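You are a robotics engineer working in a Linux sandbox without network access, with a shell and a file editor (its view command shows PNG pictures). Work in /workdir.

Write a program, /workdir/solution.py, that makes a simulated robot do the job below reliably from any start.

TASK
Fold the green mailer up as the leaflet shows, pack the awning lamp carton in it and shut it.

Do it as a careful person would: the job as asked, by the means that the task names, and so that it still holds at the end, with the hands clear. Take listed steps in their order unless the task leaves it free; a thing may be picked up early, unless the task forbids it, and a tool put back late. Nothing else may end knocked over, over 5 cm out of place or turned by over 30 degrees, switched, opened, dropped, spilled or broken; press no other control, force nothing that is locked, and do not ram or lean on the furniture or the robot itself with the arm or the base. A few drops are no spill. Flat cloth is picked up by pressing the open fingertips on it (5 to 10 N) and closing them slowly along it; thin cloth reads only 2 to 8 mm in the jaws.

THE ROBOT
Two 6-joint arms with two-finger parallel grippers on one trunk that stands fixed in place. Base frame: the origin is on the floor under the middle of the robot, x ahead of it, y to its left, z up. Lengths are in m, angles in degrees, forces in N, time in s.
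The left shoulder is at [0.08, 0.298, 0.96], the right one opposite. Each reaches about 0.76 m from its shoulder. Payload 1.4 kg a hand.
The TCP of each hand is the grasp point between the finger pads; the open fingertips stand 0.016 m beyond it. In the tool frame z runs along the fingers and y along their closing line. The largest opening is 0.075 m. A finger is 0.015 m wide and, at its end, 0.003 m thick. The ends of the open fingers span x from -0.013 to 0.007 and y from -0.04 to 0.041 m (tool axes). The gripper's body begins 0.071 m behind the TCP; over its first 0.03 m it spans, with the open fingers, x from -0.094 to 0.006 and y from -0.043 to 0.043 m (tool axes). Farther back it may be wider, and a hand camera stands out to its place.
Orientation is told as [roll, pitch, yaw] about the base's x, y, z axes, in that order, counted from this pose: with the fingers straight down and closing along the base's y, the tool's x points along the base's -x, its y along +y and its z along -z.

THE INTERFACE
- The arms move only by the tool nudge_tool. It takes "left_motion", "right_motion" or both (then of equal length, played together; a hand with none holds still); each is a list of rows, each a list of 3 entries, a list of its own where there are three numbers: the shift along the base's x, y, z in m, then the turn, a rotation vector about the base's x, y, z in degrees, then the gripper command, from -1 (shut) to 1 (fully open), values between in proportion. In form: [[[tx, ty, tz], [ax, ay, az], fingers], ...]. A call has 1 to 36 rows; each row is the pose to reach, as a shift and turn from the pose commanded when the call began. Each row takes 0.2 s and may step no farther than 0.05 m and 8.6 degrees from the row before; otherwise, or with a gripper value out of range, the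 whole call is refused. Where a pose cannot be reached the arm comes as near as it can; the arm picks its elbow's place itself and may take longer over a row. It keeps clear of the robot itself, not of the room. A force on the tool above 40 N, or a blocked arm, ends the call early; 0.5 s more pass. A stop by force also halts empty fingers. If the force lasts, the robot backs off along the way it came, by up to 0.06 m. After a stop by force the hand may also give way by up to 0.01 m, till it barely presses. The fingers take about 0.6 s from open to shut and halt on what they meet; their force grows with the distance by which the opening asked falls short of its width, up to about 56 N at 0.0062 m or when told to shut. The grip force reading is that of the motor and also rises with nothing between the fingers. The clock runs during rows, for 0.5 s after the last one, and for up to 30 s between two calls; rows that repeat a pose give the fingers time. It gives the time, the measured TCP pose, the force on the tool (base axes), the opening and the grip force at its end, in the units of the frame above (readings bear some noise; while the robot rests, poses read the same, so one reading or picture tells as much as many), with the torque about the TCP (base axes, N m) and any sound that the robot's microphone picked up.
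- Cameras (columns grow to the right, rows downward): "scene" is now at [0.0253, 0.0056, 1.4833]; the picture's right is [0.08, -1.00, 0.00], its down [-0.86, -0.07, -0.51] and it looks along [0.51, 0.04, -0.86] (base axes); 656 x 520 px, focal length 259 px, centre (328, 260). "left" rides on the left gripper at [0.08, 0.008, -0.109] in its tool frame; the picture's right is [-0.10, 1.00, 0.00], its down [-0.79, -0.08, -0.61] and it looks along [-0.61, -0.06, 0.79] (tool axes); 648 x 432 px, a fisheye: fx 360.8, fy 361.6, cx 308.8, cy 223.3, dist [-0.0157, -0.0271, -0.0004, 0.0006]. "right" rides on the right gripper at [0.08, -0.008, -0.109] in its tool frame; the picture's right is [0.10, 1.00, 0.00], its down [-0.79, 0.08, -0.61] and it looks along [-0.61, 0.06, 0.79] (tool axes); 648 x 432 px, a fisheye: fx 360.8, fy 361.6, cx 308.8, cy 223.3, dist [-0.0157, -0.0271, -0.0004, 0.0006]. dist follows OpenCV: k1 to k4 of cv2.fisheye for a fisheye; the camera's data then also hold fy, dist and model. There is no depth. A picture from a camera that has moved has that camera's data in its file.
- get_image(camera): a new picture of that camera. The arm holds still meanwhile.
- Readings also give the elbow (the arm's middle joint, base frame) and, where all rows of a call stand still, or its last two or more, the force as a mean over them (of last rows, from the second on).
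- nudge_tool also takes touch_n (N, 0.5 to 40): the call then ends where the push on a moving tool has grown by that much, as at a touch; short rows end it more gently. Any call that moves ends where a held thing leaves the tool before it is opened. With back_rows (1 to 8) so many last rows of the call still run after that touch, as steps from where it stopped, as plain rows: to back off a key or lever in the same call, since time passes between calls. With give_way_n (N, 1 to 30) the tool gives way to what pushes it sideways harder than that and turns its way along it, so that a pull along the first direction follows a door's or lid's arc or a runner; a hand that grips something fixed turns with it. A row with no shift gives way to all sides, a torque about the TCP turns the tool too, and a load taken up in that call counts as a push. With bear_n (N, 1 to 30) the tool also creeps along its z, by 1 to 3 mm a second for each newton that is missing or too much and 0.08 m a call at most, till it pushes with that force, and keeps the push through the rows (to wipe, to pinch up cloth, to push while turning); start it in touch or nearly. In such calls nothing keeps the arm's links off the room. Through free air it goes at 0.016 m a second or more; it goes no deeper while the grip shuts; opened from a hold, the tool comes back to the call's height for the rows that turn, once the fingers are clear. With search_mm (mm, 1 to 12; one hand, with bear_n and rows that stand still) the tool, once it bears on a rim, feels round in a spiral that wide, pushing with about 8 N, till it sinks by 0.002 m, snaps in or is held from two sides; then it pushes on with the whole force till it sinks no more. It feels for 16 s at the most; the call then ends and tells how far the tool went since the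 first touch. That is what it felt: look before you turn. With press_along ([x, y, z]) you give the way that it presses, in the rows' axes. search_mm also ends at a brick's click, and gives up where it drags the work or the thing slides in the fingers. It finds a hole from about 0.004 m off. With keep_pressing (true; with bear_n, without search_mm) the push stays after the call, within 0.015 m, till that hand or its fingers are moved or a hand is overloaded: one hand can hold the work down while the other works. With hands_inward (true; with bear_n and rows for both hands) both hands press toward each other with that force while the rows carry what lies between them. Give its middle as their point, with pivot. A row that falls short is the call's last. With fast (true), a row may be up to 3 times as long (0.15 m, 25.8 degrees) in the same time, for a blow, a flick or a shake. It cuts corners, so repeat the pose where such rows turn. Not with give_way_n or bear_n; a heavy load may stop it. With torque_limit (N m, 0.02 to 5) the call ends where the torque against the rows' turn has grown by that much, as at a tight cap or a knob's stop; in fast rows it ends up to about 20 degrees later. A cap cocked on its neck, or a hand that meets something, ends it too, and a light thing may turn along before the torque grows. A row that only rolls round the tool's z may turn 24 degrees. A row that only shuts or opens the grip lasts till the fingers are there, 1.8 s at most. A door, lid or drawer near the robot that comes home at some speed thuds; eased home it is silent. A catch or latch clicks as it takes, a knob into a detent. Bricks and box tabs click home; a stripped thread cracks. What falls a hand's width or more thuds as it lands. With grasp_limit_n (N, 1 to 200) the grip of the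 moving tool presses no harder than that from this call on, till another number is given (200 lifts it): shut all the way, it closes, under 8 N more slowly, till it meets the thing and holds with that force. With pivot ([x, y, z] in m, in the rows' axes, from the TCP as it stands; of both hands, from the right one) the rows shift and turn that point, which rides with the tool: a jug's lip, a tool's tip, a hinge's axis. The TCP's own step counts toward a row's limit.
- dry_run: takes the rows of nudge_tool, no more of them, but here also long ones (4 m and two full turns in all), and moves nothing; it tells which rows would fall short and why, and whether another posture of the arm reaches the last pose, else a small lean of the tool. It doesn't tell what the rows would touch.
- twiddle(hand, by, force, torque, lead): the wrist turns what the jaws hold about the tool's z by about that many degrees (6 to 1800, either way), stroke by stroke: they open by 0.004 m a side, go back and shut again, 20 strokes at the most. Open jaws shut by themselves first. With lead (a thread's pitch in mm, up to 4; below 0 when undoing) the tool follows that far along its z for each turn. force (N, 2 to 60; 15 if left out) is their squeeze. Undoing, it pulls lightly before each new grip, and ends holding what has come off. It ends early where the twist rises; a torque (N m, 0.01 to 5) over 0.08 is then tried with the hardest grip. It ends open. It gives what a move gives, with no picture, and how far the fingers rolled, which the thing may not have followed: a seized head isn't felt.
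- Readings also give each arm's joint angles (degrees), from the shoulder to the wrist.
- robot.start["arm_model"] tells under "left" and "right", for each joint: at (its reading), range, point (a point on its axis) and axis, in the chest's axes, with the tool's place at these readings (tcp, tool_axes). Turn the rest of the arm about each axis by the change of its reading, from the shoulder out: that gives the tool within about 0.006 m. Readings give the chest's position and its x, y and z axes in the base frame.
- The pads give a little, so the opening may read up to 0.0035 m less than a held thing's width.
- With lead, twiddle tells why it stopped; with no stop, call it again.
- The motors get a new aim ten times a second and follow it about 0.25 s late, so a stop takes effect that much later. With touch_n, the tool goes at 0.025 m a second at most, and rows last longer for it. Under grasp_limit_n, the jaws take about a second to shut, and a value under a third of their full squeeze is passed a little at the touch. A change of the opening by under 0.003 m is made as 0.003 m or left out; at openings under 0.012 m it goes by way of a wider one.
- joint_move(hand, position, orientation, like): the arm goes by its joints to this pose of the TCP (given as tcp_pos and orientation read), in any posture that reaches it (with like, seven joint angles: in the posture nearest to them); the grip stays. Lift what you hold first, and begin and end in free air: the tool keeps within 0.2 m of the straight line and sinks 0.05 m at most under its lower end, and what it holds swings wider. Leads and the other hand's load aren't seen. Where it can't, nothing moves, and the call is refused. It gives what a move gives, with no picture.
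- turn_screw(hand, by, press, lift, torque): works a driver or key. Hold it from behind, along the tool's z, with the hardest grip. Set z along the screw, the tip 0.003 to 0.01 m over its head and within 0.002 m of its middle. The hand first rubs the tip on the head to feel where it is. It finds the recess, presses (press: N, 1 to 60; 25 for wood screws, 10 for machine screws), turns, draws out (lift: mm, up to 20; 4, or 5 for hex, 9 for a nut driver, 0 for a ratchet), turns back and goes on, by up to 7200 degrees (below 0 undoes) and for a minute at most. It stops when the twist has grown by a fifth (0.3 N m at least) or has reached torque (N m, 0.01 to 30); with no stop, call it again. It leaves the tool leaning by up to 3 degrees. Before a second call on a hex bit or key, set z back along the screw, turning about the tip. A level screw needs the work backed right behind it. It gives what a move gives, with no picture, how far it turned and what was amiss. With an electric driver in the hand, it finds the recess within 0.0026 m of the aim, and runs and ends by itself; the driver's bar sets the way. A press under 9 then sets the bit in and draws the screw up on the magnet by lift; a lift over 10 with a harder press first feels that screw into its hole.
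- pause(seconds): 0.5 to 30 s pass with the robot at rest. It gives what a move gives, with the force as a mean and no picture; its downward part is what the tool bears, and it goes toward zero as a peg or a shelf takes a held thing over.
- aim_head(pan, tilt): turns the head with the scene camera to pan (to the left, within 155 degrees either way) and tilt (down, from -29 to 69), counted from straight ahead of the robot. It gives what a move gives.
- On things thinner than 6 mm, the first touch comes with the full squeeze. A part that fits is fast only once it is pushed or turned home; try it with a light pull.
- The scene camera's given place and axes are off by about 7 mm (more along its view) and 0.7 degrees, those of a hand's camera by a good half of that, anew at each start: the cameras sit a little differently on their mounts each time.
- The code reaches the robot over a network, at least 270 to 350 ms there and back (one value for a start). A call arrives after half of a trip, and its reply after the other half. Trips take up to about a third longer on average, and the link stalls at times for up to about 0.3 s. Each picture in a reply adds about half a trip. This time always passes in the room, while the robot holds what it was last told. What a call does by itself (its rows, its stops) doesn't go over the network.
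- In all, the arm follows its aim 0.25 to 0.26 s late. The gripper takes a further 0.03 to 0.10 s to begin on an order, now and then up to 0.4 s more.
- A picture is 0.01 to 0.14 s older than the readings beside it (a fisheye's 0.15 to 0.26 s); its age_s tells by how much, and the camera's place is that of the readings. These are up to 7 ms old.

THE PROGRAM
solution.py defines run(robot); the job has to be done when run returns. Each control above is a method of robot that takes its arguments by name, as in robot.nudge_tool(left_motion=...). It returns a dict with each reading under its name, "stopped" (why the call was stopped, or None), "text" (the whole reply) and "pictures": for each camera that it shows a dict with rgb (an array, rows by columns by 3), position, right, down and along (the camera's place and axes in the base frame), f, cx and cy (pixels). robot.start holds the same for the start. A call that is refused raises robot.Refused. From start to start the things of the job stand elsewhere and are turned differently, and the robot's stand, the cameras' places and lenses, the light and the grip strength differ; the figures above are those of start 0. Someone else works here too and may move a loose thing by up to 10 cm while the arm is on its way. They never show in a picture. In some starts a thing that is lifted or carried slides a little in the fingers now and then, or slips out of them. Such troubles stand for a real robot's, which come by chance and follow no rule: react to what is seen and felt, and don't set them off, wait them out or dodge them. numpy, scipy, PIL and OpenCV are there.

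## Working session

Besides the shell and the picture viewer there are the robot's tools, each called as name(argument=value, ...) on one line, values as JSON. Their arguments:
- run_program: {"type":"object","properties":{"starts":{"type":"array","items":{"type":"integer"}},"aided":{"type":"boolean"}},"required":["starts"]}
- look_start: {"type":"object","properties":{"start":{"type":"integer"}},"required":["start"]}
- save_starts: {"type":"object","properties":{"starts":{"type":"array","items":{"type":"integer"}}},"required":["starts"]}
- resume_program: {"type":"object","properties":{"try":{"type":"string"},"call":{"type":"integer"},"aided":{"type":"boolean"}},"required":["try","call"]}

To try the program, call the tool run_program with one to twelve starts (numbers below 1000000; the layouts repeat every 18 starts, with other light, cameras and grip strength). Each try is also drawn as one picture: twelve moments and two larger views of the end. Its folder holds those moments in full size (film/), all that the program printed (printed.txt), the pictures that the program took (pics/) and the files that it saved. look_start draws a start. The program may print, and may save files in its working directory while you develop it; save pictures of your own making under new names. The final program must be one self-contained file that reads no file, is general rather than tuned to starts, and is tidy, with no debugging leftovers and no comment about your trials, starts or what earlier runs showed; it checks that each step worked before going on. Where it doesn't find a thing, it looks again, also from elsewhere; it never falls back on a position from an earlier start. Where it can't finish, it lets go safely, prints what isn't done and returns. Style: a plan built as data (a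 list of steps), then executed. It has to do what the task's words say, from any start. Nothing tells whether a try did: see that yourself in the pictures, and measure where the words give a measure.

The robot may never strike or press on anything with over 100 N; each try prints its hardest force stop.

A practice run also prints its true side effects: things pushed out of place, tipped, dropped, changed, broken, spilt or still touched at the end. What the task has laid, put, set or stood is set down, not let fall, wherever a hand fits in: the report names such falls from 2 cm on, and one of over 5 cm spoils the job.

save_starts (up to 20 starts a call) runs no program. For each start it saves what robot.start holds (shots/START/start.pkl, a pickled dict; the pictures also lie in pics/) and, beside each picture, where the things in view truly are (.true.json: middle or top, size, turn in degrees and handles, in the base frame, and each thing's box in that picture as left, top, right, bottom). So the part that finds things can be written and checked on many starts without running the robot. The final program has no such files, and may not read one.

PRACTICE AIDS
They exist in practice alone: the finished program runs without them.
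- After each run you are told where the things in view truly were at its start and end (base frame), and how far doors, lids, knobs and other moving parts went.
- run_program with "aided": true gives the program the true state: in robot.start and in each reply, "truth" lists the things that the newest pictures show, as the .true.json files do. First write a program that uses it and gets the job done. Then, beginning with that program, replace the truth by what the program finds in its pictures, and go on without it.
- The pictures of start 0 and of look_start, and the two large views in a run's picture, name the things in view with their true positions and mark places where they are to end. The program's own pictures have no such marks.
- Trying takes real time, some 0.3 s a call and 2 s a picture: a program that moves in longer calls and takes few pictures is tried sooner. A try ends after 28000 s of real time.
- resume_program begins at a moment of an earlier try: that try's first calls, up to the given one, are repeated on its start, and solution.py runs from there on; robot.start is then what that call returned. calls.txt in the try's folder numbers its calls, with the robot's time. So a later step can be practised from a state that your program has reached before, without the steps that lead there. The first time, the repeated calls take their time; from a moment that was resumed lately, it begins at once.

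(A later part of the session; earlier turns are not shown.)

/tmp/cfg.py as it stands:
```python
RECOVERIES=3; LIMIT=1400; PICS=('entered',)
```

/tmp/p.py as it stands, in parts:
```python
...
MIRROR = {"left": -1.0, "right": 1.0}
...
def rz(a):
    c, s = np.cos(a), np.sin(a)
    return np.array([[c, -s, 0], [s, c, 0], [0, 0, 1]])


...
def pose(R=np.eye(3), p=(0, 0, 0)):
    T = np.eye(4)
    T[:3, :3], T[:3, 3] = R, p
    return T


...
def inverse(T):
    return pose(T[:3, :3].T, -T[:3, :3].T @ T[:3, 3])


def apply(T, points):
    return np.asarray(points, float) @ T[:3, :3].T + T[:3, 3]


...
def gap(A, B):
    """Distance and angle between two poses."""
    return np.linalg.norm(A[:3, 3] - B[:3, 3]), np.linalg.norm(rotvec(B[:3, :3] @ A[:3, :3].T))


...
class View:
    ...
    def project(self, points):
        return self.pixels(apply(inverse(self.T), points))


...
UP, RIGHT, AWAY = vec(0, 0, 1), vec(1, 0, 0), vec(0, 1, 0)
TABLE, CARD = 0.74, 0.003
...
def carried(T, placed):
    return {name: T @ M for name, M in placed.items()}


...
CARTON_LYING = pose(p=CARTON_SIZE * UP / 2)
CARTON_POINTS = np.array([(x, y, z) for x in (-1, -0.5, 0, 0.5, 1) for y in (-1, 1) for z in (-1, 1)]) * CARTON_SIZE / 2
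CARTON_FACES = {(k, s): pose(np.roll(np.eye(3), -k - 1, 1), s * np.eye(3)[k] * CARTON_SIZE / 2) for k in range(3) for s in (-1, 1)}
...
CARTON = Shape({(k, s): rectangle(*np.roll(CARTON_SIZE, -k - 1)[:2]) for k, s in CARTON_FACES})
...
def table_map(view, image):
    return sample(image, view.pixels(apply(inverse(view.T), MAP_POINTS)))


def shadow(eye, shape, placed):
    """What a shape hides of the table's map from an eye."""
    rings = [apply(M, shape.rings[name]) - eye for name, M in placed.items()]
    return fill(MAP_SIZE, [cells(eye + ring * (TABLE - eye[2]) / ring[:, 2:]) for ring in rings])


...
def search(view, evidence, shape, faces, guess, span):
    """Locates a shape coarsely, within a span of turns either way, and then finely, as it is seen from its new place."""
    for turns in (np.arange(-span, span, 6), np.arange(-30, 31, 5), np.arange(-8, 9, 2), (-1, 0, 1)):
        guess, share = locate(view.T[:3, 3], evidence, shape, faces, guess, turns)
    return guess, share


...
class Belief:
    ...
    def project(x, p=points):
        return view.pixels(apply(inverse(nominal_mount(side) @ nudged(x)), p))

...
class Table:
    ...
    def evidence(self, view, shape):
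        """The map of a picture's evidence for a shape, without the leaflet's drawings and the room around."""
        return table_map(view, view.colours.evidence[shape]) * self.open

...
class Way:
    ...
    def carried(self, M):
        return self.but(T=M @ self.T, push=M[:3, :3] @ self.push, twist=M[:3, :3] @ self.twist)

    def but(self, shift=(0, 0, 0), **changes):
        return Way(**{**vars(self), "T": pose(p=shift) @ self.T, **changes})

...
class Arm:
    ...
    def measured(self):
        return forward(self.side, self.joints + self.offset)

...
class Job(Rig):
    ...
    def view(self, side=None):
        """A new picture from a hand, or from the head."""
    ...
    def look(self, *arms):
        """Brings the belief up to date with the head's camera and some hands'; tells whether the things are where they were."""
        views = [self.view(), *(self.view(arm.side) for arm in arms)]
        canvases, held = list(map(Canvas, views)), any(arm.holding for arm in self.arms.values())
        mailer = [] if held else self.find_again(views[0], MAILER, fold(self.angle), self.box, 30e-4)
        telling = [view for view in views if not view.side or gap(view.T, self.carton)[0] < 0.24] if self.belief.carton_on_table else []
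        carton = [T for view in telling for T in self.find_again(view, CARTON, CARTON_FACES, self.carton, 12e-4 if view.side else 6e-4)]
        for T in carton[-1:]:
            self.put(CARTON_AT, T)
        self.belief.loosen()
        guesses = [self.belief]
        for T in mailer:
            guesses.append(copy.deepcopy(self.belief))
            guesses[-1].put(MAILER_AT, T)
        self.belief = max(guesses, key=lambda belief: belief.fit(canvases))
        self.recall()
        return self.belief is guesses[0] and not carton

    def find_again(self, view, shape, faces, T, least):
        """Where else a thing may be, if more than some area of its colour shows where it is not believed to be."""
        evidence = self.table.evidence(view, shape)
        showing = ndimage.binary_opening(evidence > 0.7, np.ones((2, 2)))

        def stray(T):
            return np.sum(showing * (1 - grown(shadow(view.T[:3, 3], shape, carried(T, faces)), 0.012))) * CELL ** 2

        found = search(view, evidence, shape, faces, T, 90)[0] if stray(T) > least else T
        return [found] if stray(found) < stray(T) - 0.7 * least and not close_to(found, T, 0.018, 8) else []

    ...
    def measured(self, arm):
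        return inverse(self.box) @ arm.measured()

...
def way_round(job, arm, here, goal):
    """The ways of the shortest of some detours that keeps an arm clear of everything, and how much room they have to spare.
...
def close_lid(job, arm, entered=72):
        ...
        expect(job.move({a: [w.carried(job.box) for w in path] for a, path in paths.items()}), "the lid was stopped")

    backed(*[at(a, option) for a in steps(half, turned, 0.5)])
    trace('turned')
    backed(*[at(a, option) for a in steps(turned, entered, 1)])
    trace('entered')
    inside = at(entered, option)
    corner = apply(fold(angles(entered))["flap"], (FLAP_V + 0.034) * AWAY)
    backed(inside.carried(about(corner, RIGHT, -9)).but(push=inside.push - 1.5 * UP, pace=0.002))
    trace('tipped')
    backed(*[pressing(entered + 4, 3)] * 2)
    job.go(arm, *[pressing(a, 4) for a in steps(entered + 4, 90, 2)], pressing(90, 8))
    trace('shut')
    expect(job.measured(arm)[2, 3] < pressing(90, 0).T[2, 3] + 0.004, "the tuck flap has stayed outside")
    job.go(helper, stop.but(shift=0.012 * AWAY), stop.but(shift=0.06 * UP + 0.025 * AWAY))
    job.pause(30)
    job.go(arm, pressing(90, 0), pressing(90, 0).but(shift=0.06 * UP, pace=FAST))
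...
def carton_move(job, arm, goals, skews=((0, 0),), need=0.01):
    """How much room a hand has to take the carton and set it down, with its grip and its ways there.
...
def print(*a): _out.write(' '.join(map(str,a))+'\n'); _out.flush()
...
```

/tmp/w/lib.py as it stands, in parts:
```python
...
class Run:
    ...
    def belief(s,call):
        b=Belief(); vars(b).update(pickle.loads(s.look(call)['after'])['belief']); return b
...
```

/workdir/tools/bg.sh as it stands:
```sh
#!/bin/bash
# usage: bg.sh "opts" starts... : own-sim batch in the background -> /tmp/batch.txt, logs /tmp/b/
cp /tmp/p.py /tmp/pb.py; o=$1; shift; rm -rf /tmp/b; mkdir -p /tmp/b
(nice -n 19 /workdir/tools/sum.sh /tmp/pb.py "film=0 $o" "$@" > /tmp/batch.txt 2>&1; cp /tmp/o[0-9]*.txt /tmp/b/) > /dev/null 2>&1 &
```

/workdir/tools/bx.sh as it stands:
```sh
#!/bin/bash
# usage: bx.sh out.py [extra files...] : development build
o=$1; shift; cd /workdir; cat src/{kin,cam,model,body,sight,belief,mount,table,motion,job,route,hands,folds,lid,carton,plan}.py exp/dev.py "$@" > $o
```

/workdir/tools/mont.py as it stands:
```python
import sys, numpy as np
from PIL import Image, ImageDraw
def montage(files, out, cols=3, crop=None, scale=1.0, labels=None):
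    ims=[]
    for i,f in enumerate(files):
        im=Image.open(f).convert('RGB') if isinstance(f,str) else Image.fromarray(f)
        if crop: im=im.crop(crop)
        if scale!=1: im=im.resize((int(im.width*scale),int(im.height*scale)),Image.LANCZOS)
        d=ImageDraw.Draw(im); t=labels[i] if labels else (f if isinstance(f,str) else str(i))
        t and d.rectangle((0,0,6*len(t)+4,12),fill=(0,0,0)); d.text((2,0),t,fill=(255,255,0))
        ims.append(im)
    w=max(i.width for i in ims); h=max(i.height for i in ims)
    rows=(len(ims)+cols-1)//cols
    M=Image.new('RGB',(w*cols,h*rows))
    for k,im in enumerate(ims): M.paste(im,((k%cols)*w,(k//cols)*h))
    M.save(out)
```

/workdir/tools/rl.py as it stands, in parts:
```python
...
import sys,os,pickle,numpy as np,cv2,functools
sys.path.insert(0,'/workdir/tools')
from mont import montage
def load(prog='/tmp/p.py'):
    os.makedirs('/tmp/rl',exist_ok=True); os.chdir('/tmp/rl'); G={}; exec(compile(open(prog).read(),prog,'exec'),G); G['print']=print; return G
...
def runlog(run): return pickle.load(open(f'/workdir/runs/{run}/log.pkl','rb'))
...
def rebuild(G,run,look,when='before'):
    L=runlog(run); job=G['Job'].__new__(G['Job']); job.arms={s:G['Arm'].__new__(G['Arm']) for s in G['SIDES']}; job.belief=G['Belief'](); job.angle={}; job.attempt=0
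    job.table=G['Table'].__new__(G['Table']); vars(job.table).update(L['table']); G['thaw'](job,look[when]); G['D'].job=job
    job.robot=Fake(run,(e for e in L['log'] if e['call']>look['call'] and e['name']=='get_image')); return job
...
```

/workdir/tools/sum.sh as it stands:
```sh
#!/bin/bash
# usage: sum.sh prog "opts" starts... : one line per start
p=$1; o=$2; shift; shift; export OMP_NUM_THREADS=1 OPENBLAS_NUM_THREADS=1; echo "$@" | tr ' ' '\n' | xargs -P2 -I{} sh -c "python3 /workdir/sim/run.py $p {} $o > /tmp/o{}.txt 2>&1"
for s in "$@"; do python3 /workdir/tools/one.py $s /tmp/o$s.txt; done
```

```bash
cd /workdir; sed -i 's/but(push=inside.push - 1.5 \* UP, pace=0.002)/but(push=inside.push - 2.5 * UP, pace=0.002)/' src/lid.py; tools/bx.sh /tmp/p.py; cat > /tmp/w/t_route.py <<'E'
import sys,time,re; sys.path.insert(0,'/workdir/tools')
from rl import *
G=load(); globals().update({k:v for k,v in G.items() if k not in('print','load','fit','run')})
for run_ in '044_start158 044_start160 044_start144 043_start134 043_start135 044_start149 044_start156'.split():
    L=runlog(run_); c=int(re.search(r'== pack r \[(\d+)\]',open(f'/workdir/runs/{run_}/log.txt').read())[1])
    look=[l for l in L['looks'] if l['call']>=c][0]; job=rebuild(G,run_,look,'after'); arm=job.arms['right']
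    places=[pose(rz(-MIRROR[arm.side]*np.radians(t)),(0,v,CARD))@CARTON_LYING for t,v in ((0,-0.004),(0,-0.012),(9,-0.009),(17,-0.005))]
    free,grip,take,put=carton_move(job,arm,[job.box@T for T in places],need=0.008)
    arm.load,job.belief.carton_on_table=apply(inverse(grip.T),CARTON_POINTS),False
    t=time.time(); here=take.but(opening=0,shift=max(0.012,0.075-take.T[2,3])*UP)
    ways,spare=way_round(job,arm,here,put.but(shift=0.09*UP-0.03*AWAY,opening=0))
    print(run_,round(free,3),round(spare,3),f'{time.time()-t:.1f}s',' '.join(str((w.T[:3,3]*100).round().astype(int).tolist()).replace(' ','') for w in ways[::3]))
E
python3 /tmp/w/t_route.py
cat > /tmp/w/t_cart.py <<'E'
import sys,time,re,glob; sys.path.insert(0,'/workdir/tools')
from rl import *
G=load(); globals().update({k:v for k,v in G.items() if k not in('print','load','fit','run')})
n=0
for d in sorted(glob.glob('/workdir/runs/04[34]_start*')):
    run_=os.path.basename(d); L=runlog(run_); out=[]
    for look in L['looks']:
        job=rebuild(G,run_,look)
        if not job.belief.carton_on_table: continue
        near=[s for s in look['sides'] if gap(job.arms[s].measured()@job.mounts[s],job.carton)[0]<0.24]
        if not near: continue
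        views=[job.view(),*(job.view(s) for s in look['sides'])]
        for v in views:
            if v.side in near:
                n+=1; f=job.find_again(v,CARTON,CARTON_FACES,job.carton,12e-4)
                e=lambda T:round(gap(inverse(job.box)@T,inverse(look['box'])@look['carton'])[0]*1e3)
                if f or e(job.carton)>20: out.append(f"{look['call']}:{e(job.carton)}->{e(f[0]) if f else '-'}")
    print(run_[-3:],' '.join(out),end=' | ')
print(n)
E
python3 /tmp/w/t_cart.py
```

```text
044_start158 0.002 0.002 5.1s [23,31,9] [23,23,12] [22,10,14] [20,-2,16] [16,-10,16] [7,-7,14] [1,-4,12]
044_start160 0.002 0.002 5.9s [32,37,9] [33,29,12] [31,16,13] [29,4,15] [28,-8,16] [21,-10,15] [11,-7,14] [1,-4,12]
044_start144 0.007 -0.002 5.0s [35,31,7] [36,25,7] [32,14,9] [27,2,11] [22,-6,13] [14,-6,16] [6,-6,18] [1,-4,12]
043_start134 0.002 0.0 5.5s [25,37,8] [24,26,10] [24,15,12] [24,4,14] [23,-7,16] [17,-9,15] [7,-6,13] [1,-4,12]
043_start135 0.002 -0.001 5.8s [27,36,8] [26,28,8] [26,21,9] [25,13,9] [24,5,9] [19,-2,13] [11,-8,19] [4,-5,13]
044_start149 0.002 0.0 3.4s [24,30,8] [22,17,9] [21,5,11] [20,-8,12] [12,-6,12] [4,-4,12]
044_start156 0.005 0.002 0.9s [37,8,10] [37,6,18] [37,4,25] [25,-1,25] [13,-6,25] [6,-6,18]
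126 402:88->9 | 127 156:26->- | 129 434:21->- | 130  | 131  | 134 414:1->66 | 135  | 136  | 137 290:22->- | 138  | 141  | 143 31:14->68 417:81->8 | 144  | 145 156:35->- | 146 244:1->529 389:12->945 | 149 11:97->8 16:97->14 | 150  | 151 396:21->- | 154  | 155  | 156  | 157  | 158 444:564->- 463:91->68 467:141->- 471:104->- 474:504->532 479:503->- 484:538->567 494:528->- 499:67->94 505:113->- 510:108->- 515:109->- 520:114->- 525:116->- 558:379->403 | 160 487:565->- 493:153->- 503:158->- 506:153->- 516:155->- 519:153->- 529:159->- 532:152->- 549:148->- 563:112->- 568:111->- 572:114->- 578:114->- 582:115->- 587:113->- 591:113->- 596:111->- | 228
```

```bash
cd /workdir; cat > /tmp/w/t_cart2.py <<'E'
import sys,time,re,glob; sys.path.insert(0,'/workdir/tools')
from rl import *
G=load(); globals().update({k:v for k,v in G.items() if k not in('print','load','fit','run')})
ims=[];labels=[]
for run_,c in (('043_start126',402),('043_start143',417),('044_start149',11),('043_start134',414),('043_start143',31),('044_start146',244),('044_start146',389)):
    look=[l for l in runlog(run_)['looks'] if l['call']==c][0]; job=rebuild(G,run_,look)
    views=[job.view(),*(job.view(s) for s in look['sides'])]; v=views[-1]
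    ev=job.table.evidence(v,CARTON); f=job.find_again(v,CARTON,CARTON_FACES,job.carton,12e-4)[0]
    S=[shadow(v.T[:3,3],CARTON,carried(T,CARTON_FACES)) for T in (job.carton,f)]
    print(run_,c,[(round(float((s*(ev<-0.25)).sum()/s.sum()),2),round(float((s*(ev>0.25)).sum()/s.sum()),2)) for s in S])
    im=np.ascontiguousarray(v.rgb).copy()
    for T,col in((job.carton,(255,0,0)),(f,(0,0,255))):
        for n,M in carried(T,CARTON_FACES).items(): cv2.polylines(im,[np.int32(v.project(apply(M,CARTON.rings[n])))],True,col,1)
    ims.append(im); labels.append(f'{run_[-3:]} {c}')
montage(ims[3:],'/workdir/out/m.png',cols=2,scale=0.7,labels=labels[3:])
E
python3 /tmp/w/t_cart2.py
```

```text
043_start126 402 [(0.99, 0.0), (0.09, 0.69)]
043_start143 417 [(0.99, 0.0), (0.1, 0.77)]
044_start149 11 [(1.0, 0.0), (0.05, 0.67)]
043_start134 414 [(0.49, 0.36), (0.06, 0.74)]
043_start143 31 [(0.04, 0.77), (0.04, 0.84)]
044_start146 244 [(0.0, 0.0), (0.16, 0.21)]
044_start146 389 [(0.0, 0.0), (0.0, 0.17)]
```

View /workdir/out/m.png

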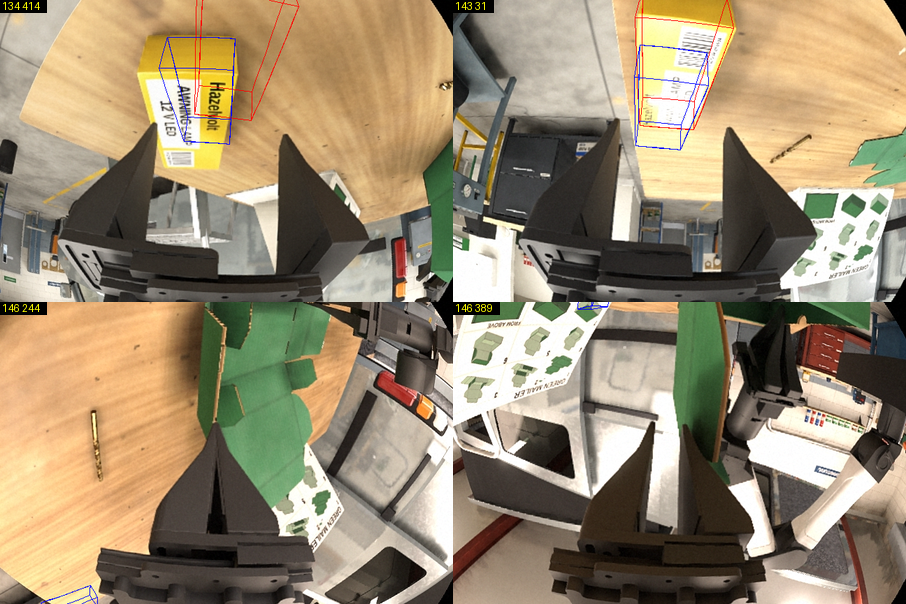

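```bash
cd /workdir; grep -A9 "== pack" runs/043_start134/log.txt | cut -c1-170; grep -A12 "== pack" runs/043_start126/log.txt | head -14 | cut -c1-170; grep -A8 "== pack" runs/043_start143/log.txt | head -10 | cut -c1-170; python3 - <<'E'
exec(open('/tmp/w/lib.py').read())
R=Run('043_start134')
for c in range(410,420):
    print(c,R.log[c]['name'],[np.round(t['centre'],3).tolist() for t in R.log[c]['r'].get('truth') or [] if 'carton' in t['name']],R.log[c]['r'].get('stopped'))
E
```

```text
== pack r [413] 885s @363,158,-105  
      packing 0.002
    look 414 r [525,40] box[13,10]-3 carton[0,-1]-2 LI:90/86 
  taken [418] 896s @363,158,-105 r[275,374,12]w52 
      travel spare -0.021 [np.float64(0.008), np.float64(0.02)]
    look 420 r [237,54,223,53] box[14,9]-4 LI:90/86 flap:41/53 
  set [423] 914s @374,167,-100 r[14,2,23]w51 
  packed 0.62 [-4. -5.] [426] 920s @374,167,-100  
    look 426 r [407,300] box[14,9]-3 LI:90/86 
STAGE 13 shut the lid
== pack r [401] 872s @357,158,-105  
      packing 0.0
      aside 0.027
    look 402 r [501,137] box[12,18]-2 carton[0,-6]-0 LI:90/86 RT:92/84 MOVED
pack: something has been moved
    look 405 r [530,162] box[12,18]-2 carton[1,-5]-0 LI:90/86 RT:93/84 
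== pack r [407] 881s @357,158,-105  
      packing -0.046
      aside 0.011
    look 408 r [547,152] box[12,18]-2 carton[2,-5]-0 LI:90/86 RT:93/84 
  taken [412] 892s @357,158,-105 r[344,396,17]w59 
    look 414 r [449,192,449,193] box[12,18]-2 LI:90/86 RT:93/84 
  set [417] 905s @357,158,-105 r[384,61,12]w53 
    look 418 r [513,313,515,313] box[12,18]-2 carton[-3,0]-0 LI:90/86 RT:93/84 
== pack r [416] 902s @362,136,-110  
      packing 0.005
    look 417 r [537,214,536,214] box[-4,1]+1 carton[4,1]-0 LI:90/86 RT:90/86 MOVED
pack: something has been moved
    look 420 r [531,291,531,291] box[-4,1]+1 carton[4,1]-0 LI:90/86 RT:90/86 
== pack r [422] 909s @362,136,-110  
      packing 0.005
    look 423 r [492,285,492,285] box[-4,1]+1 carton[3,1]-0 LI:90/86 RT:90/86 
  taken [427] 920s @362,136,-110 r[275,94,13]w51 
    look 429 r [199,73] box[-4,1]+1 LI:90/86 RT:90/86 
410 get_image [[0.669, -0.167, 0.756]] None
411 nudge_tool [[0.669, -0.167, 0.756]] None
412 nudge_tool [[0.669, -0.167, 0.756]] None
413 nudge_tool [[0.669, -0.167, 0.756]] None
414 nudge_tool [[0.669, -0.167, 0.756]] None
415 get_image [[0.669, -0.167, 0.756]] None
416 get_image [[0.669, -0.167, 0.756]] None
417 nudge_tool [[0.669, -0.167, 0.756]] None
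418 nudge_tool [[0.67, -0.168, 0.756]] None
419 nudge_tool [[0.665, -0.169, 0.798]] None
```

```bash
cd /workdir; cat > /tmp/e1.py <<'E'
import sys; sys.path.insert(0,'/workdir/tools'); from ed import sub
sub('src/job.py',("""        telling = [view for view in views if not view.side or gap(view.T, self.carton)[0] < 0.24] if self.belief.carton_on_table else []
        carton = [T for view in telling for T in self.find_again(view, CARTON, CARTON_FACES, self.carton, 12e-4 if view.side else 6e-4)]
""","""        telling = [view for view in views if self.belief.carton_on_table and (not view.side or self.misses_carton(view))]
        carton = [T for view in telling for T in self.find_again(view, CARTON, CARTON_FACES, self.carton, 6e-4)]
"""),
("""    def find_again(self""","""    def misses_carton(self, view):
        \"\"\"Whether a camera close by sees the bare table where the carton is believed to be.\"\"\"
        place = shadow(view.T[:3, 3], CARTON, carried(self.carton, CARTON_FACES))
        return gap(view.T, self.carton)[0] < 0.26 and np.sum(place * table_map(view, view.colours.wood)) > 0.55 * place.sum()

    def find_again(self"""))
E
python3 /tmp/e1.py; tools/bx.sh /tmp/p.py; sed -i 's/if v.side in near:/if v.side in near and job.misses_carton(v):/; s/12e-4/6e-4/; s/<0.24/<0.26/; s/if f or e(job.carton)>20:/if 1:/' /tmp/w/t_cart.py; python3 /tmp/w/t_cart.py | cut -c1-600; tools/sum.sh /tmp/p.py "film=0 frm=8 upto=10 recover=1" 10 12; grep -hE "  (over|half|squeezed|hard|seat)" /tmp/o10.txt /tmp/o12.txt | cut -c1-150
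```

```text
126 402:88->9 | 127  | 129  | 130  | 131  | 134  | 135  | 136  | 137  | 138  | 141  | 143 417:81->8 | 144  | 145  | 146  | 149 11:97->8 16:97->14 | 150  | 151  | 154  | 155  | 156  | 157  | 158  | 160  | 4
10 OK lid=-1 flap=3 LW=-5 RW=-4 carton [355,4,16] 89 645s |  
12 OK lid=-1 flap=2 LW=-4 RW=-1 carton [292,-45,16] -92 640s | stand_back: the left hand was stopped 
  over [301] 566s @384,183,-90 l[-105,27,29]w2 r[89,-14,68]w50 RFE=92 RO=90 RT=30 RI=49 RW=-3
  half [302] 569s @385,182,-89 l[-104,26,29]w2 r[93,-14,41]w37 lid=-5 flap=3 RT=52 RI=83
  squeezed [304] 586s @386,181,-89 l[-106,26,29]w2 r[105,-12,24]w9 front=84 lid=-0 RT=90 RI=90
  over [312] 601s @391,182,-90 l[-89,-13,64]w50 r[106,-12,24]w8 LFE=91 LBE=91 LO=90 LT=34 LI=51
  half [313] 604s @391,182,-90 l[-91,-14,34]w37 r[106,-12,24]w8 lid=5 LT=56 LI=87
  squeezed [315] 621s @391,182,-90 l[-105,-14,22]w9 r[105,-12,24]w8 front=90 back=91 lid=-5 LT=90 LI=90
  over [301] 562s @408,161,-90 l[-106,34,37]w2 r[89,-17,63]w50 LW=-4 RFE=91 RO=90 RT=33 RI=54
  half [302] 564s @408,161,-90 l[-105,34,37]w2 r[93,-17,37]w37 RT=56 RI=85
  squeezed [304] 582s @408,160,-90 l[-106,35,38]w2 r[105,-14,21]w9 lid=2 RT=90 RI=90 RW=-3
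  over [312] 596s @411,161,-89 l[-88,-10,62]w50 r[106,-14,21]w8 LFE=94 LBE=94 LO=91 LT=34 LI=54
  half [313] 599s @409,159,-89 l[-91,-10,34]w37 r[105,-14,21]w8 front=85 lid=5 LT=57 LI=85
  squeezed [315] 616s @408,159,-89 l[-105,-11,22]w9 r[105,-14,21]w8 front=89 back=88 LFE=90 LBE=90 LT=91 LI=90
```

```bash
cd /workdir; for r in runs/044_start*; do case $r in *158|*160) continue;; esac; echo -n "$(basename $r | cut -c10-): "; grep -E "^[a-z_ ]+: |TEXT.*(force|blocked|leant|SHORT)" $r/log.txt | sed -E 's/^ +TEXT //; s/stopped in row [0-9]+ //; s/the //g' | cut -c1-75 | tr '\n' ';' | cut -c1-520; echo -n " retries: "; grep -E "^== " $r/log.txt | sed -E 's/ \[.*//' | uniq -d | cut -c4- | tr '\n' ';'; echo; done; grep -h -i "hardest" runs/044_start*/printed.txt | head -3
```

```text
144:  retries: stand_by r;raise_back l;
145: fold_wing: left wing has slipped;
 retries: stand_by l;raise_back r;fold_wing l;pack r;
146: fold_wing: right wing has slipped;
 retries: stand_by r;raise_back l;fold_wing r;
149: set_aside: jaws have missed carton;fold_wing: right wing has slipped;
 retries: stand_by r;raise_back l;fold_wing r;
150: raise front wall: raise_front has not worked;fold_wing: right wing has slipped;
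 retries: stand_by r;raise_back l;raise_front r;fold_wing r;
151: fold_wing: right wing has slipped;
 retries: stand_by r;raise_back l;fold_wing r;pack r;
154: lock_wall: right tabs have not clicked;lock_wall: right tabs have not clicked;roll far side wall in: lock_wall has not worked;lock_wall: right tabs have not clicked;lock_wall: right tabs have not clicked;roll far side wall in: lock_wall has not worked;lock_wall: right tabs have not clicked;lock_wall: right tabs have not clicked;roll far side wall in: lock_wall has not worked;
 retries: stand_by r;raise_back l;lock_wall r;lock_wall r;lock_wall r;
155: 182 left hand SHORT: row 2 (row 2: joint 4 at its end (1 is at shoulder); s;drag: left hand was stopped;fold_wing: right wing has slipped;shut lid: close_lid has not worked;close_lid: something has been moved;shut lid: close_lid has not worked;shut lid: close_lid has not worked;
 retries: stand_by r;raise_back l;fold_wing r;close_lid l;
156: set_aside: carton has slipped from jaws;
 retries: set_aside r;stand_by r;raise_back l;
157: fold_wing: right wing has slipped;
 retries: stand_by r;raise_back l;fold_wing r;pack r;
```

```bash
cd /workdir; printf "RECOVERIES=2; LIMIT=1250; PICS=()\n" > /tmp/cfg.py; tools/bx.sh solution.py /tmp/cfg.py; rm -rf /tmp/w/src045; cp -r src /tmp/w/src045; tools/bx.sh /tmp/p.py; tools/bg.sh "recover=3" 0 1 2 3 4 5 6 7 8 9 10 11 12 13 14 15 16 17
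```

```text
(no output)
```

run_program(starts=[164,165,166,170,171,172,173,175,176,177,178,179], aided=true)

```text
start 164: the program ran to its end; ended at 975 s after 446 calls; force stops 0; side effects: none; picture: runs/045_start164/film.png
truly, at the start (base frame, m): green mailer middle [0.342, 0.139, 0.741], turned -78.0 degrees; awning lamp carton middle [0.614, -0.012, 0.756], turned 179.0 degrees; green mailer inside top [0.346, 0.139, 0.743], turned -78.0 degrees; green mailer left outer wall middle [0.314, 0.276, 0.741], turned to 0.0 degrees (shut 90.0, open 0.0); green mailer left wall top middle [0.307, 0.31, 0.741], turned to 0.0 degrees (shut 90.0, open 0.0); green mailer left front ear middle [0.221, 0.251, 0.741], turned to -0.0 degrees (shut 90.0, open 0.0); green mailer left back ear middle [0.41, 0.29, 0.741], turned to 0.0 degrees (shut 90.0, open 0.0); green mailer left inner wall middle [0.301, 0.344, 0.741], turned to 0.0 degrees (shut 90.0, open 0.0); green mailer front wall middle [0.247, 0.119, 0.741], turned to 0.0 degrees (shut 90.0, open 0.0); green mailer back wall middle [0.439, 0.158, 0.741], turned to -0.0 degrees (shut 90.0, open 0.0); green mailer left lid wing middle [0.51, 0.296, 0.741], turned to 0.0 degrees (shut 90.0, open 0.0); green mailer lid middle [0.533, 0.178, 0.741], turned to -0.0 degrees (shut 90.0, open 0.0); green mailer right outer wall middle [0.37, 0.002, 0.741], turned to 0.0 degrees (shut 90.0, open 0.0); green mailer right front ear middle [0.274, -0.013, 0.741], turned to -0.0 degrees (shut 90.0, open 0.0); green mailer right back ear middle [0.464, 0.026, 0.741], turned to 0.0 degrees (shut 90.0, open 0.0); green mailer right wall top middle [0.377, -0.033, 0.741], turned to 0.0 degrees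 (shut 90.0, open 0.0)
truly, at the end (base frame, m): green mailer left wall top middle [0.396, 0.238, 0.804], turned to 92.3 degrees (shut 90.0, open 0.0); green mailer left outer wall middle [0.397, 0.241, 0.773], turned to 89.6 degrees (shut 90.0, open 0.0); green mailer left inner wall middle [0.394, 0.234, 0.773], turned to 87.0 degrees (shut 90.0, open 0.0); green mailer left lid wing middle [0.39, 0.225, 0.779], turned to 103.0 degrees (shut 90.0, open 0.0); green mailer front wall middle [0.29, 0.171, 0.773], turned to 89.4 degrees (shut 90.0, open 0.0); green mailer tuck flap middle [0.293, 0.17, 0.772], turned to 88.1 degrees (shut 90.0, open 0.0); green mailer lid middle [0.352, 0.142, 0.802], turned to 91.5 degrees (shut 90.0, open 0.0)
truly, parts that move: green mailer left outer wall turns from 90 (shut) to 0 (open) degrees: 0 at the start, 0 to 94.7 on the way, 89.6 at the end; green mailer left wall top turns from 90 (shut) to 0 (open) degrees: 0 at the start, -0.2 to 97.9 on the way, 92.3 at the end; green mailer left front ear turns from 90 (shut) to 0 (open) degrees: -0 at the start, -71.5 to 172 on the way, 89.6 at the end; green mailer left back ear turns from 90 (shut) to 0 (open) degrees: 0 at the start, 0 to 170.9 on the way, 89.6 at the end; green mailer left inner wall turns from 90 (shut) to 0 (open) degrees: 0 at the start, 0 to 109.2 on the way, 87 at the end; green mailer front wall turns from 90 (shut) to 0 (open) degrees: 0 at the start, 0 to 158.9 on the way, 89.4 at the end; green mailer back wall turns from 90 (shut) to 0 (open) degrees: -0 at the start, -0.5 to 91.2 on the way, 90.6 at the end; green mailer left lid wing turns from 90 (shut) to 0 (open) degrees: 0 at the start, 0 to 172 on the way, 103 at the end

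start 165: the program ran to its end; ended at 361 s after 212 calls; force stops 0; side effects: none; picture: runs/045_start165/film.png
truly, at the start (base frame, m): green mailer middle [0.388, 0.231, 0.741], turned -101.0 degrees; awning lamp carton middle [0.63, -0.025, 0.756], turned -13.0 degrees; green mailer inside top [0.392, 0.23, 0.743], turned -101.0 degrees; green mailer front wall middle [0.292, 0.249, 0.741], turned to 0.0 degrees (shut 90.0, open 0.0); green mailer left front ear middle [0.318, 0.381, 0.741], turned to -0.0 degrees (shut 90.0, open 0.0); green mailer right front ear middle [0.268, 0.116, 0.741], turned to -0.0 degrees (shut 90.0, open 0.0); green mailer left outer wall middle [0.414, 0.369, 0.741], turned to 0.0 degrees (shut 90.0, open 0.0); green mailer right outer wall middle [0.362, 0.093, 0.741], turned to 0.0 degrees (shut 90.0, open 0.0); green mailer back wall middle [0.484, 0.213, 0.741], turned to -0.0 degrees (shut 90.0, open 0.0); green mailer left wall top middle [0.42, 0.403, 0.741], turned to 0.0 degrees (shut 90.0, open 0.0); green mailer right wall top middle [0.356, 0.059, 0.741], turned to 0.0 degrees (shut 90.0, open 0.0); green mailer left inner wall middle [0.426, 0.437, 0.741], turned to 0.0 degrees (shut 90.0, open 0.0); green mailer left back ear middle [0.508, 0.346, 0.741], turned to 0.0 degrees (shut 90.0, open 0.0); green mailer right back ear middle [0.458, 0.081, 0.741], turned to 0.0 degrees (shut 90.0, open 0.0); green mailer right inner wall middle [0.349, 0.025, 0.741], turned to 0.0 degrees (shut 90.0, open 0.0); drill bit middle [0.515, -0.16, 0.743], turned -7.0 degrees
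truly, at the end (base frame, m): green mailer middle [0.37, 0.17, 0.742], turned -92.0 degrees; awning lamp carton middle [0.33, -0.229, 0.756], turned -46.0 degrees; green mailer inside top [0.374, 0.17, 0.743], turned -92.0 degrees; green mailer right outer wall middle [0.366, 0.03, 0.742], turned to 0.0 degrees (shut 90.0, open 0.0); green mailer left inner wall middle [0.377, 0.378, 0.747], turned to 10.7 degrees (shut 90.0, open 0.0); green mailer right front ear middle [0.269, 0.038, 0.742], turned to 0.1 degrees (shut 90.0, open 0.0); green mailer right back ear middle [0.464, 0.062, 0.771], turned to 90.9 degrees (shut 90.0, open 0.0); green mailer right wall top middle [0.365, -0.005, 0.742], turned to -0.1 degrees (shut 90.0, open 0.0); green mailer left wall top middle [0.376, 0.345, 0.742], turned to -0.3 degrees (shut 90.0, open 0.0); green mailer front wall middle [0.273, 0.173, 0.742], turned to 0.0 degrees (shut 90.0, open 0.0); green mailer right inner wall middle [0.364, -0.039, 0.747], turned to 11.1 degrees (shut 90.0, open 0.0); green mailer left outer wall middle [0.375, 0.31, 0.742], turned to 0.1 degrees (shut 90.0, open 0.0); green mailer left front ear middle [0.278, 0.307, 0.742], turned to 0.0 degrees (shut 90.0, open 0.0); green mailer back wall middle [0.468, 0.167, 0.741], turned to -0.0 degrees (shut 90.0, open 0.0); green mailer left back ear middle [0.47, 0.272, 0.771], turned to 88.5 degrees (shut 90.0, open 0.0); green mailer right lid wing middle [0.562, 0.043, 0.742], turned to 0.1 degrees (shut 90.0, open 0.0)
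truly, parts that move: green mailer front wall turns from 90 (shut) to 0 (open) degrees: 0 at the start, 0 to 0 on the way, 0 at the end; green mailer left front ear turns from 90 (shut) to 0 (open) degrees: -0 at the start, -0 to -0 on the way, 0 at the end; green mailer right front ear turns from 90 (shut) to 0 (open) degrees: -0 at the start, -0 to 0.2 on the way, 0.1 at the end; green mailer left outer wall turns from 90 (shut) to 0 (open) degrees: 0 at the start, 0 to 0.1 on the way, 0.1 at the end; green mailer right outer wall turns from 90 (shut) to 0 (open) degrees: 0 at the start, 0 to 0.1 on the way, 0 at the end; green mailer back wall turns from 90 (shut) to 0 (open) degrees: -0 at the start, -0 to 0.2 on the way, -0 at the end; green mailer left wall top turns from 90 (shut) to 0 (open) degrees: 0 at the start, -0.3 to 8.2 on the way, -0.3 at the end; green mailer right wall top turns from 90 (shut) to 0 (open) degrees: 0 at the start, -0.1 to 6.3 on the way, -0.1 at the end

start 166: the program ran to its end; ended at 1079 s after 472 calls; force stops 0; side effects: none; picture: runs/045_start166/film.png
truly, at the start (base frame, m): green mailer middle [0.422, 0.079, 0.741], turned -110.0 degrees; awning lamp carton middle [0.738, -0.245, 0.756], turned -81.0 degrees; green mailer inside top [0.426, 0.078, 0.743], turned -110.0 degrees; green mailer front wall middle [0.33, 0.112, 0.741], turned to 0.0 degrees (shut 90.0, open 0.0); green mailer left front ear middle [0.376, 0.239, 0.741], turned to -0.0 degrees (shut 90.0, open 0.0); green mailer right front ear middle [0.286, -0.016, 0.741], turned to -0.0 degrees (shut 90.0, open 0.0); green mailer left outer wall middle [0.469, 0.211, 0.741], turned to 0.0 degrees (shut 90.0, open 0.0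); green mailer right outer wall middle [0.376, -0.053, 0.741], turned to 0.0 degrees (shut 90.0, open 0.0); green mailer left wall top middle [0.481, 0.244, 0.741], turned to 0.0 degrees (shut 90.0, open 0.0); green mailer right wall top middle [0.364, -0.086, 0.741], turned to 0.0 degrees (shut 90.0, open 0.0); green mailer back wall middle [0.515, 0.046, 0.741], turned to -0.0 degrees (shut 90.0, open 0.0); green mailer left inner wall middle [0.492, 0.276, 0.741], turned to 0.0 degrees (shut 90.0, open 0.0); green mailer right inner wall middle [0.352, -0.118, 0.741], turned to 0.0 degrees (shut 90.0, open 0.0); green mailer left back ear middle [0.559, 0.174, 0.741], turned to 0.0 degrees (shut 90.0, open 0.0); green mailer right back ear middle [0.468, -0.08, 0.741], turned to 0.0 degrees (shut 90.0, open 0.0); green mailer lid middle [0.606, 0.014, 0.741], turned to -0.0 degrees (shut 90.0, open 0.0)
truly, at the end (base frame, m): green mailer left wall top middle [0.398, 0.244, 0.804], turned to 90.8 degrees (shut 90.0, open 0.0); green mailer left outer wall middle [0.399, 0.247, 0.773], turned to 89.6 degrees (shut 90.0, open 0.0); green mailer left inner wall middle [0.396, 0.24, 0.773], turned to 88.5 degrees (shut 90.0, open 0.0); green mailer left lid wing middle [0.392, 0.231, 0.779], turned to 103.0 degrees (shut 90.0, open 0.0); green mailer front wall middle [0.294, 0.175, 0.773], turned to 89.4 degrees (shut 90.0, open 0.0); green mailer tuck flap middle [0.297, 0.174, 0.772], turned to 88.1 degrees (shut 90.0, open 0.0); green mailer lid middle [0.355, 0.147, 0.802], turned to 91.5 degrees (shut 90.0, open 0.0)
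truly, parts that move: green mailer front wall turns from 90 (shut) to 0 (open) degrees: 0 at the start, 0 to 153.8 on the way, 89.4 at the end; green mailer left front ear turns from 90 (shut) to 0 (open) degrees: -0 at the start, -54.7 to 172 on the way, 89.6 at the end; green mailer right front ear turns from 90 (shut) to 0 (open) degrees: -0 at the start, -54.7 to 172 on the way, 89.6 at the end; green mailer left outer wall turns from 90 (shut) to 0 (open) degrees: 0 at the start, 0 to 94.3 on the way, 89.6 at the end; green mailer right outer wall turns from 90 (shut) to 0 (open) degrees: 0 at the start, -0.1 to 94.9 on the way, 89.6 at the end; green mailer left wall top turns from 90 (shut) to 0 (open) degrees: 0 at the start, -0.3 to 98.6 on the way, 90.8 at the end; green mailer right wall top turns from 90 (shut) to 0 (open) degrees: 0 at the start, -1.9 to 99.4 on the way, 87.9 at the end; green mailer back wall turns from 90 (shut) to 0 (open) degrees: -0 at the start, -0 to 91.2 on the way, 90.6 at the end

start 170: the program ran to its end; ended at 1074 s after 499 calls; force stops 0; side effects: spare mailer front is still touched; spare mailer right dust is still touched; spare mailer left roll is still touched; picture: runs/045_start170/film.png
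truly, at the start (base frame, m): green mailer middle [0.274, 0.272, 0.741], turned -112.0 degrees; awning lamp carton middle [0.669, -0.167, 0.756], turned 47.0 degrees; green mailer inside top [0.278, 0.27, 0.743], turned -112.0 degrees; green mailer back wall middle [0.365, 0.235, 0.741], turned to -0.0 degrees (shut 90.0, open 0.0); green mailer front wall middle [0.183, 0.308, 0.741], turned to 0.0 degrees (shut 90.0, open 0.0); green mailer left outer wall middle [0.326, 0.402, 0.741], turned to 0.0 degrees (shut 90.0, open 0.0); green mailer right outer wall middle [0.222, 0.142, 0.741], turned to 0.0 degrees (shut 90.0, open 0.0); green mailer left back ear middle [0.414, 0.361, 0.741], turned to 0.0 degrees (shut 90.0, open 0.0); green mailer left front ear middle [0.235, 0.433, 0.741], turned to -0.0 degrees (shut 90.0, open 0.0); green mailer left wall top middle [0.339, 0.434, 0.741], turned to 0.0 degrees (shut 90.0, open 0.0); green mailer right back ear middle [0.313, 0.111, 0.741], turned to 0.0 degrees (shut 90.0, open 0.0); green mailer right front ear middle [0.134, 0.183, 0.741], turned to -0.0 degrees (shut 90.0, open 0.0); green mailer right wall top middle [0.209, 0.11, 0.741], turned to 0.0 degrees (shut 90.0, open 0.0); green mailer lid middle [0.454, 0.199, 0.741], turned to -0.0 degrees (shut 90.0, open 0.0); green mailer left inner wall middle [0.352, 0.466, 0.741], turned to 0.0 degrees (shut 90.0, open 0.0); green mailer right inner wall middle [0.196, 0.078, 0.741], turned to 0.0 degrees (shut 90.0, open 0.0)
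truly, at the end (base frame, m): green mailer middle [0.365, 0.157, 0.741], turned -105.0 degrees; awning lamp carton middle [0.669, -0.167, 0.756], turned 47.0 degrees; green mailer inside top [0.369, 0.156, 0.743], turned -105.0 degrees; green mailer front wall middle [0.302, 0.173, 0.773], turned to 91.2 degrees (shut 90.0, open 0.0); green mailer right lid wing middle [0.392, 0.025, 0.871], turned to 2.1 degrees (shut 90.0, open 0.0); green mailer left front ear middle [0.357, 0.267, 0.771], turned to 89.6 degrees (shut 90.0, open 0.0); green mailer left inner wall middle [0.391, 0.255, 0.774], turned to 91.0 degrees (shut 90.0, open 0.0); green mailer left wall top middle [0.392, 0.258, 0.805], turned to 88.3 degrees (shut 90.0, open 0.0); green mailer left outer wall middle [0.393, 0.262, 0.773], turned to 89.6 degrees (shut 90.0, open 0.0); green mailer right wall top middle [0.339, 0.055, 0.805], turned to 78.5 degrees (shut 90.0, open 0.0); green mailer lid middle [0.424, 0.142, 0.869], turned to 3.2 degrees (shut 90.0, open 0.0); green mailer back wall middle [0.429, 0.14, 0.773], turned to 91.2 degrees (shut 90.0, open 0.0); green mailer tuck flap middle [0.395, 0.149, 0.948], turned to 54.4 degrees (shut 90.0, open 0.0); green mailer left lid wing middle [0.424, 0.236, 0.869], turned to 102.9 degrees (shut 90.0, open 0.0); green mailer right front ear middle [0.304, 0.064, 0.771], turned to 89.6 degrees (shut 90.0, open 0.0); green mailer right inner wall middle [0.34, 0.059, 0.775], turned to 100.7 degrees (shut 90.0, open 0.0)
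truly, parts that move: green mailer back wall turns from 90 (shut) to 0 (open) degrees: -0 at the start, -0.4 to 91.2 on the way, 91.2 at the end; green mailer front wall turns from 90 (shut) to 0 (open) degrees: 0 at the start, 0 to 147.1 on the way, 91.2 at the end; green mailer left outer wall turns from 90 (shut) to 0 (open) degrees: 0 at the start, 0 to 98.7 on the way, 89.6 at the end; green mailer right outer wall turns from 90 (shut) to 0 (open) degrees: 0 at the start, 0 to 92.6 on the way, 89.7 at the end; green mailer left back ear turns from 90 (shut) to 0 (open) degrees: 0 at the start, 0 to 172 on the way, 89.6 at the end; green mailer left front ear turns from 90 (shut) to 0 (open) degrees: -0 at the start, -28.2 to 172 on the way, 89.6 at the end; green mailer left wall top turns from 90 (shut) to 0 (open) degrees: 0 at the start, -1 to 99 on the way, 88.3 at the end; green mailer right back ear turns from 90 (shut) to 0 (open) degrees: 0 at the start, 0 to 172 on the way, 89.6 at the end

start 171: the program ran to its end; ended at 1003 s after 445 calls; force stops 1, the hardest at 40 N; side effects: none; picture: runs/045_start171/film.png
truly, at the start (base frame, m): green mailer middle [0.292, 0.256, 0.741], turned -86.0 degrees; awning lamp carton middle [0.645, -0.24, 0.756], turned -47.0 degrees; green mailer inside top [0.296, 0.256, 0.743], turned -86.0 degrees; green mailer right inner wall middle [0.305, 0.047, 0.741], turned to 0.0 degrees (shut 90.0, open 0.0); green mailer back wall middle [0.39, 0.263, 0.741], turned to -0.0 degrees (shut 90.0, open 0.0); green mailer right wall top middle [0.303, 0.082, 0.741], turned to 0.0 degrees (shut 90.0, open 0.0); green mailer left outer wall middle [0.282, 0.396, 0.741], turned to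 0.0 degrees (shut 90.0, open 0.0); green mailer front wall middle [0.194, 0.25, 0.741], turned to 0.0 degrees (shut 90.0, open 0.0); green mailer right outer wall middle [0.301, 0.116, 0.741], turned to 0.0 degrees (shut 90.0, open 0.0); green mailer left back ear middle [0.379, 0.397, 0.741], turned to 0.0 degrees (shut 90.0, open 0.0); green mailer right front ear middle [0.204, 0.115, 0.741], turned to -0.0 degrees (shut 90.0, open 0.0); green mailer left wall top middle [0.28, 0.431, 0.741], turned to 0.0 degrees (shut 90.0, open 0.0); green mailer left front ear middle [0.186, 0.384, 0.741], turned to -0.0 degrees (shut 90.0, open 0.0); green mailer left inner wall middle [0.278, 0.465, 0.741], turned to 0.0 degrees (shut 90.0, open 0.0); green mailer lid middle [0.486, 0.269, 0.741], turned to -0.0 degrees (shut 90.0, open 0.0); green mailer right back ear middle [0.397, 0.128, 0.741], turned to 0.0 degrees (shut 90.0, open 0.0)
truly, at the end (base frame, m): green mailer left wall top middle [0.399, 0.249, 0.805], turned to 80.0 degrees (shut 90.0, open 0.0); green mailer left outer wall middle [0.4, 0.252, 0.773], turned to 89.6 degrees (shut 90.0, open 0.0); green mailer left inner wall middle [0.398, 0.245, 0.775], turned to 99.2 degrees (shut 90.0, open 0.0); green mailer front wall middle [0.298, 0.177, 0.773], turned to 89.4 degrees (shut 90.0, open 0.0); green mailer lid middle [0.36, 0.151, 0.802], turned to 91.5 degrees (shut 90.0, open 0.0)
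truly, parts that move: green mailer right inner wall turns from 90 (shut) to 0 (open) degrees: 0 at the start, 0 to 109.1 on the way, 85.9 at the end; green mailer back wall turns from 90 (shut) to 0 (open) degrees: -0 at the start, -0.6 to 91.2 on the way, 90.6 at the end; green mailer right wall top turns from 90 (shut) to 0 (open) degrees: 0 at the start, -0.1 to 99.4 on the way, 93.4 at the end; green mailer left outer wall turns from 90 (shut) to 0 (open) degrees: 0 at the start, -0.1 to 94.6 on the way, 89.6 at the end; green mailer front wall turns from 90 (shut) to 0 (open) degrees: 0 at the start, 0 to 145.4 on the way, 89.4 at the end; green mailer right outer wall turns from 90 (shut) to 0 (open) degrees: 0 at the start, 0 to 94.4 on the way, 89.6 at the end; green mailer left back ear turns from 90 (shut) to 0 (open) degrees: 0 at the start, 0 to 171.3 on the way, 89.6 at the end; green mailer right front ear turns from 90 (shut) to 0 (open) degrees: -0 at the start, -25.2 to 172 on the way, 89.6 at the end

start 172: the program ran to its end; ended at 1126 s after 517 calls; force stops 0; side effects: none; picture: runs/045_start172/film.png
truly, at the start (base frame, m): green mailer middle [0.277, 0.268, 0.741], turned -63.0 degrees; awning lamp carton middle [0.519, 0.036, 0.756], turned 37.0 degrees; green mailer inside top [0.281, 0.27, 0.743], turned -63.0 degrees; green mailer left outer wall middle [0.213, 0.392, 0.741], turned to 0.0 degrees (shut 90.0, open 0.0); green mailer back wall middle [0.365, 0.313, 0.741], turned to -0.0 degrees (shut 90.0, open 0.0); green mailer left back ear middle [0.301, 0.432, 0.741], turned to 0.0 degrees (shut 90.0, open 0.0); green mailer left wall top middle [0.197, 0.423, 0.741], turned to 0.0 degrees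 (shut 90.0, open 0.0); green mailer front wall middle [0.191, 0.223, 0.741], turned to 0.0 degrees (shut 90.0, open 0.0); green mailer left front ear middle [0.13, 0.343, 0.741], turned to -0.0 degrees (shut 90.0, open 0.0); green mailer left inner wall middle [0.181, 0.454, 0.741], turned to 0.0 degrees (shut 90.0, open 0.0); green mailer left lid wing middle [0.396, 0.465, 0.741], turned to 0.0 degrees (shut 90.0, open 0.0); green mailer lid middle [0.45, 0.357, 0.741], turned to -0.0 degrees (shut 90.0, open 0.0); green mailer right outer wall middle [0.342, 0.143, 0.741], turned to 0.0 degrees (shut 90.0, open 0.0); green mailer right back ear middle [0.425, 0.193, 0.741], turned to 0.0 degrees (shut 90.0, open 0.0); green mailer right front ear middle [0.254, 0.104, 0.741], turned to -0.0 degrees (shut 90.0, open 0.0); green mailer right wall top middle [0.358, 0.113, 0.741], turned to 0.0 degrees (shut 90.0, open 0.0)
truly, at the end (base frame, m): green mailer left wall top middle [0.387, 0.246, 0.804], turned to 93.3 degrees (shut 90.0, open 0.0); green mailer left outer wall middle [0.389, 0.249, 0.773], turned to 89.6 degrees (shut 90.0, open 0.0); green mailer left inner wall middle [0.386, 0.243, 0.773], turned to 86.1 degrees (shut 90.0, open 0.0); green mailer left lid wing middle [0.382, 0.234, 0.779], turned to 103.0 degrees (shut 90.0, open 0.0); green mailer front wall middle [0.287, 0.173, 0.773], turned to 89.4 degrees (shut 90.0, open 0.0); green mailer lid middle [0.349, 0.148, 0.802], turned to 91.1 degrees (shut 90.0, open 0.0)
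truly, parts that move: green mailer left outer wall turns from 90 (shut) to 0 (open) degrees: 0 at the start, 0 to 94.4 on the way, 89.6 at the end; green mailer back wall turns from 90 (shut) to 0 (open) degrees: -0 at the start, -0.5 to 91.2 on the way, 90.9 at the end; green mailer left back ear turns from 90 (shut) to 0 (open) degrees: 0 at the start, 0 to 168.6 on the way, 89.6 at the end; green mailer left wall top turns from 90 (shut) to 0 (open) degrees: 0 at the start, -0.2 to 98.1 on the way, 93.3 at the end; green mailer front wall turns from 90 (shut) to 0 (open) degrees: 0 at the start, 0 to 148.3 on the way, 89.4 at the end; green mailer left front ear turns from 90 (shut) to 0 (open) degrees: -0 at the start, -34 to 172 on the way, 89.6 at the end; green mailer left inner wall turns from 90 (shut) to 0 (open) degrees: 0 at the start, 0 to 111.2 on the way, 86.1 at the end; green mailer left lid wing turns from 90 (shut) to 0 (open) degrees: 0 at the start, 0 to 172 on the way, 103 at the end

start 173: the program ran to its end; ended at 1003 s after 447 calls; force stops 0; side effects: none; picture: runs/045_start173/film.png
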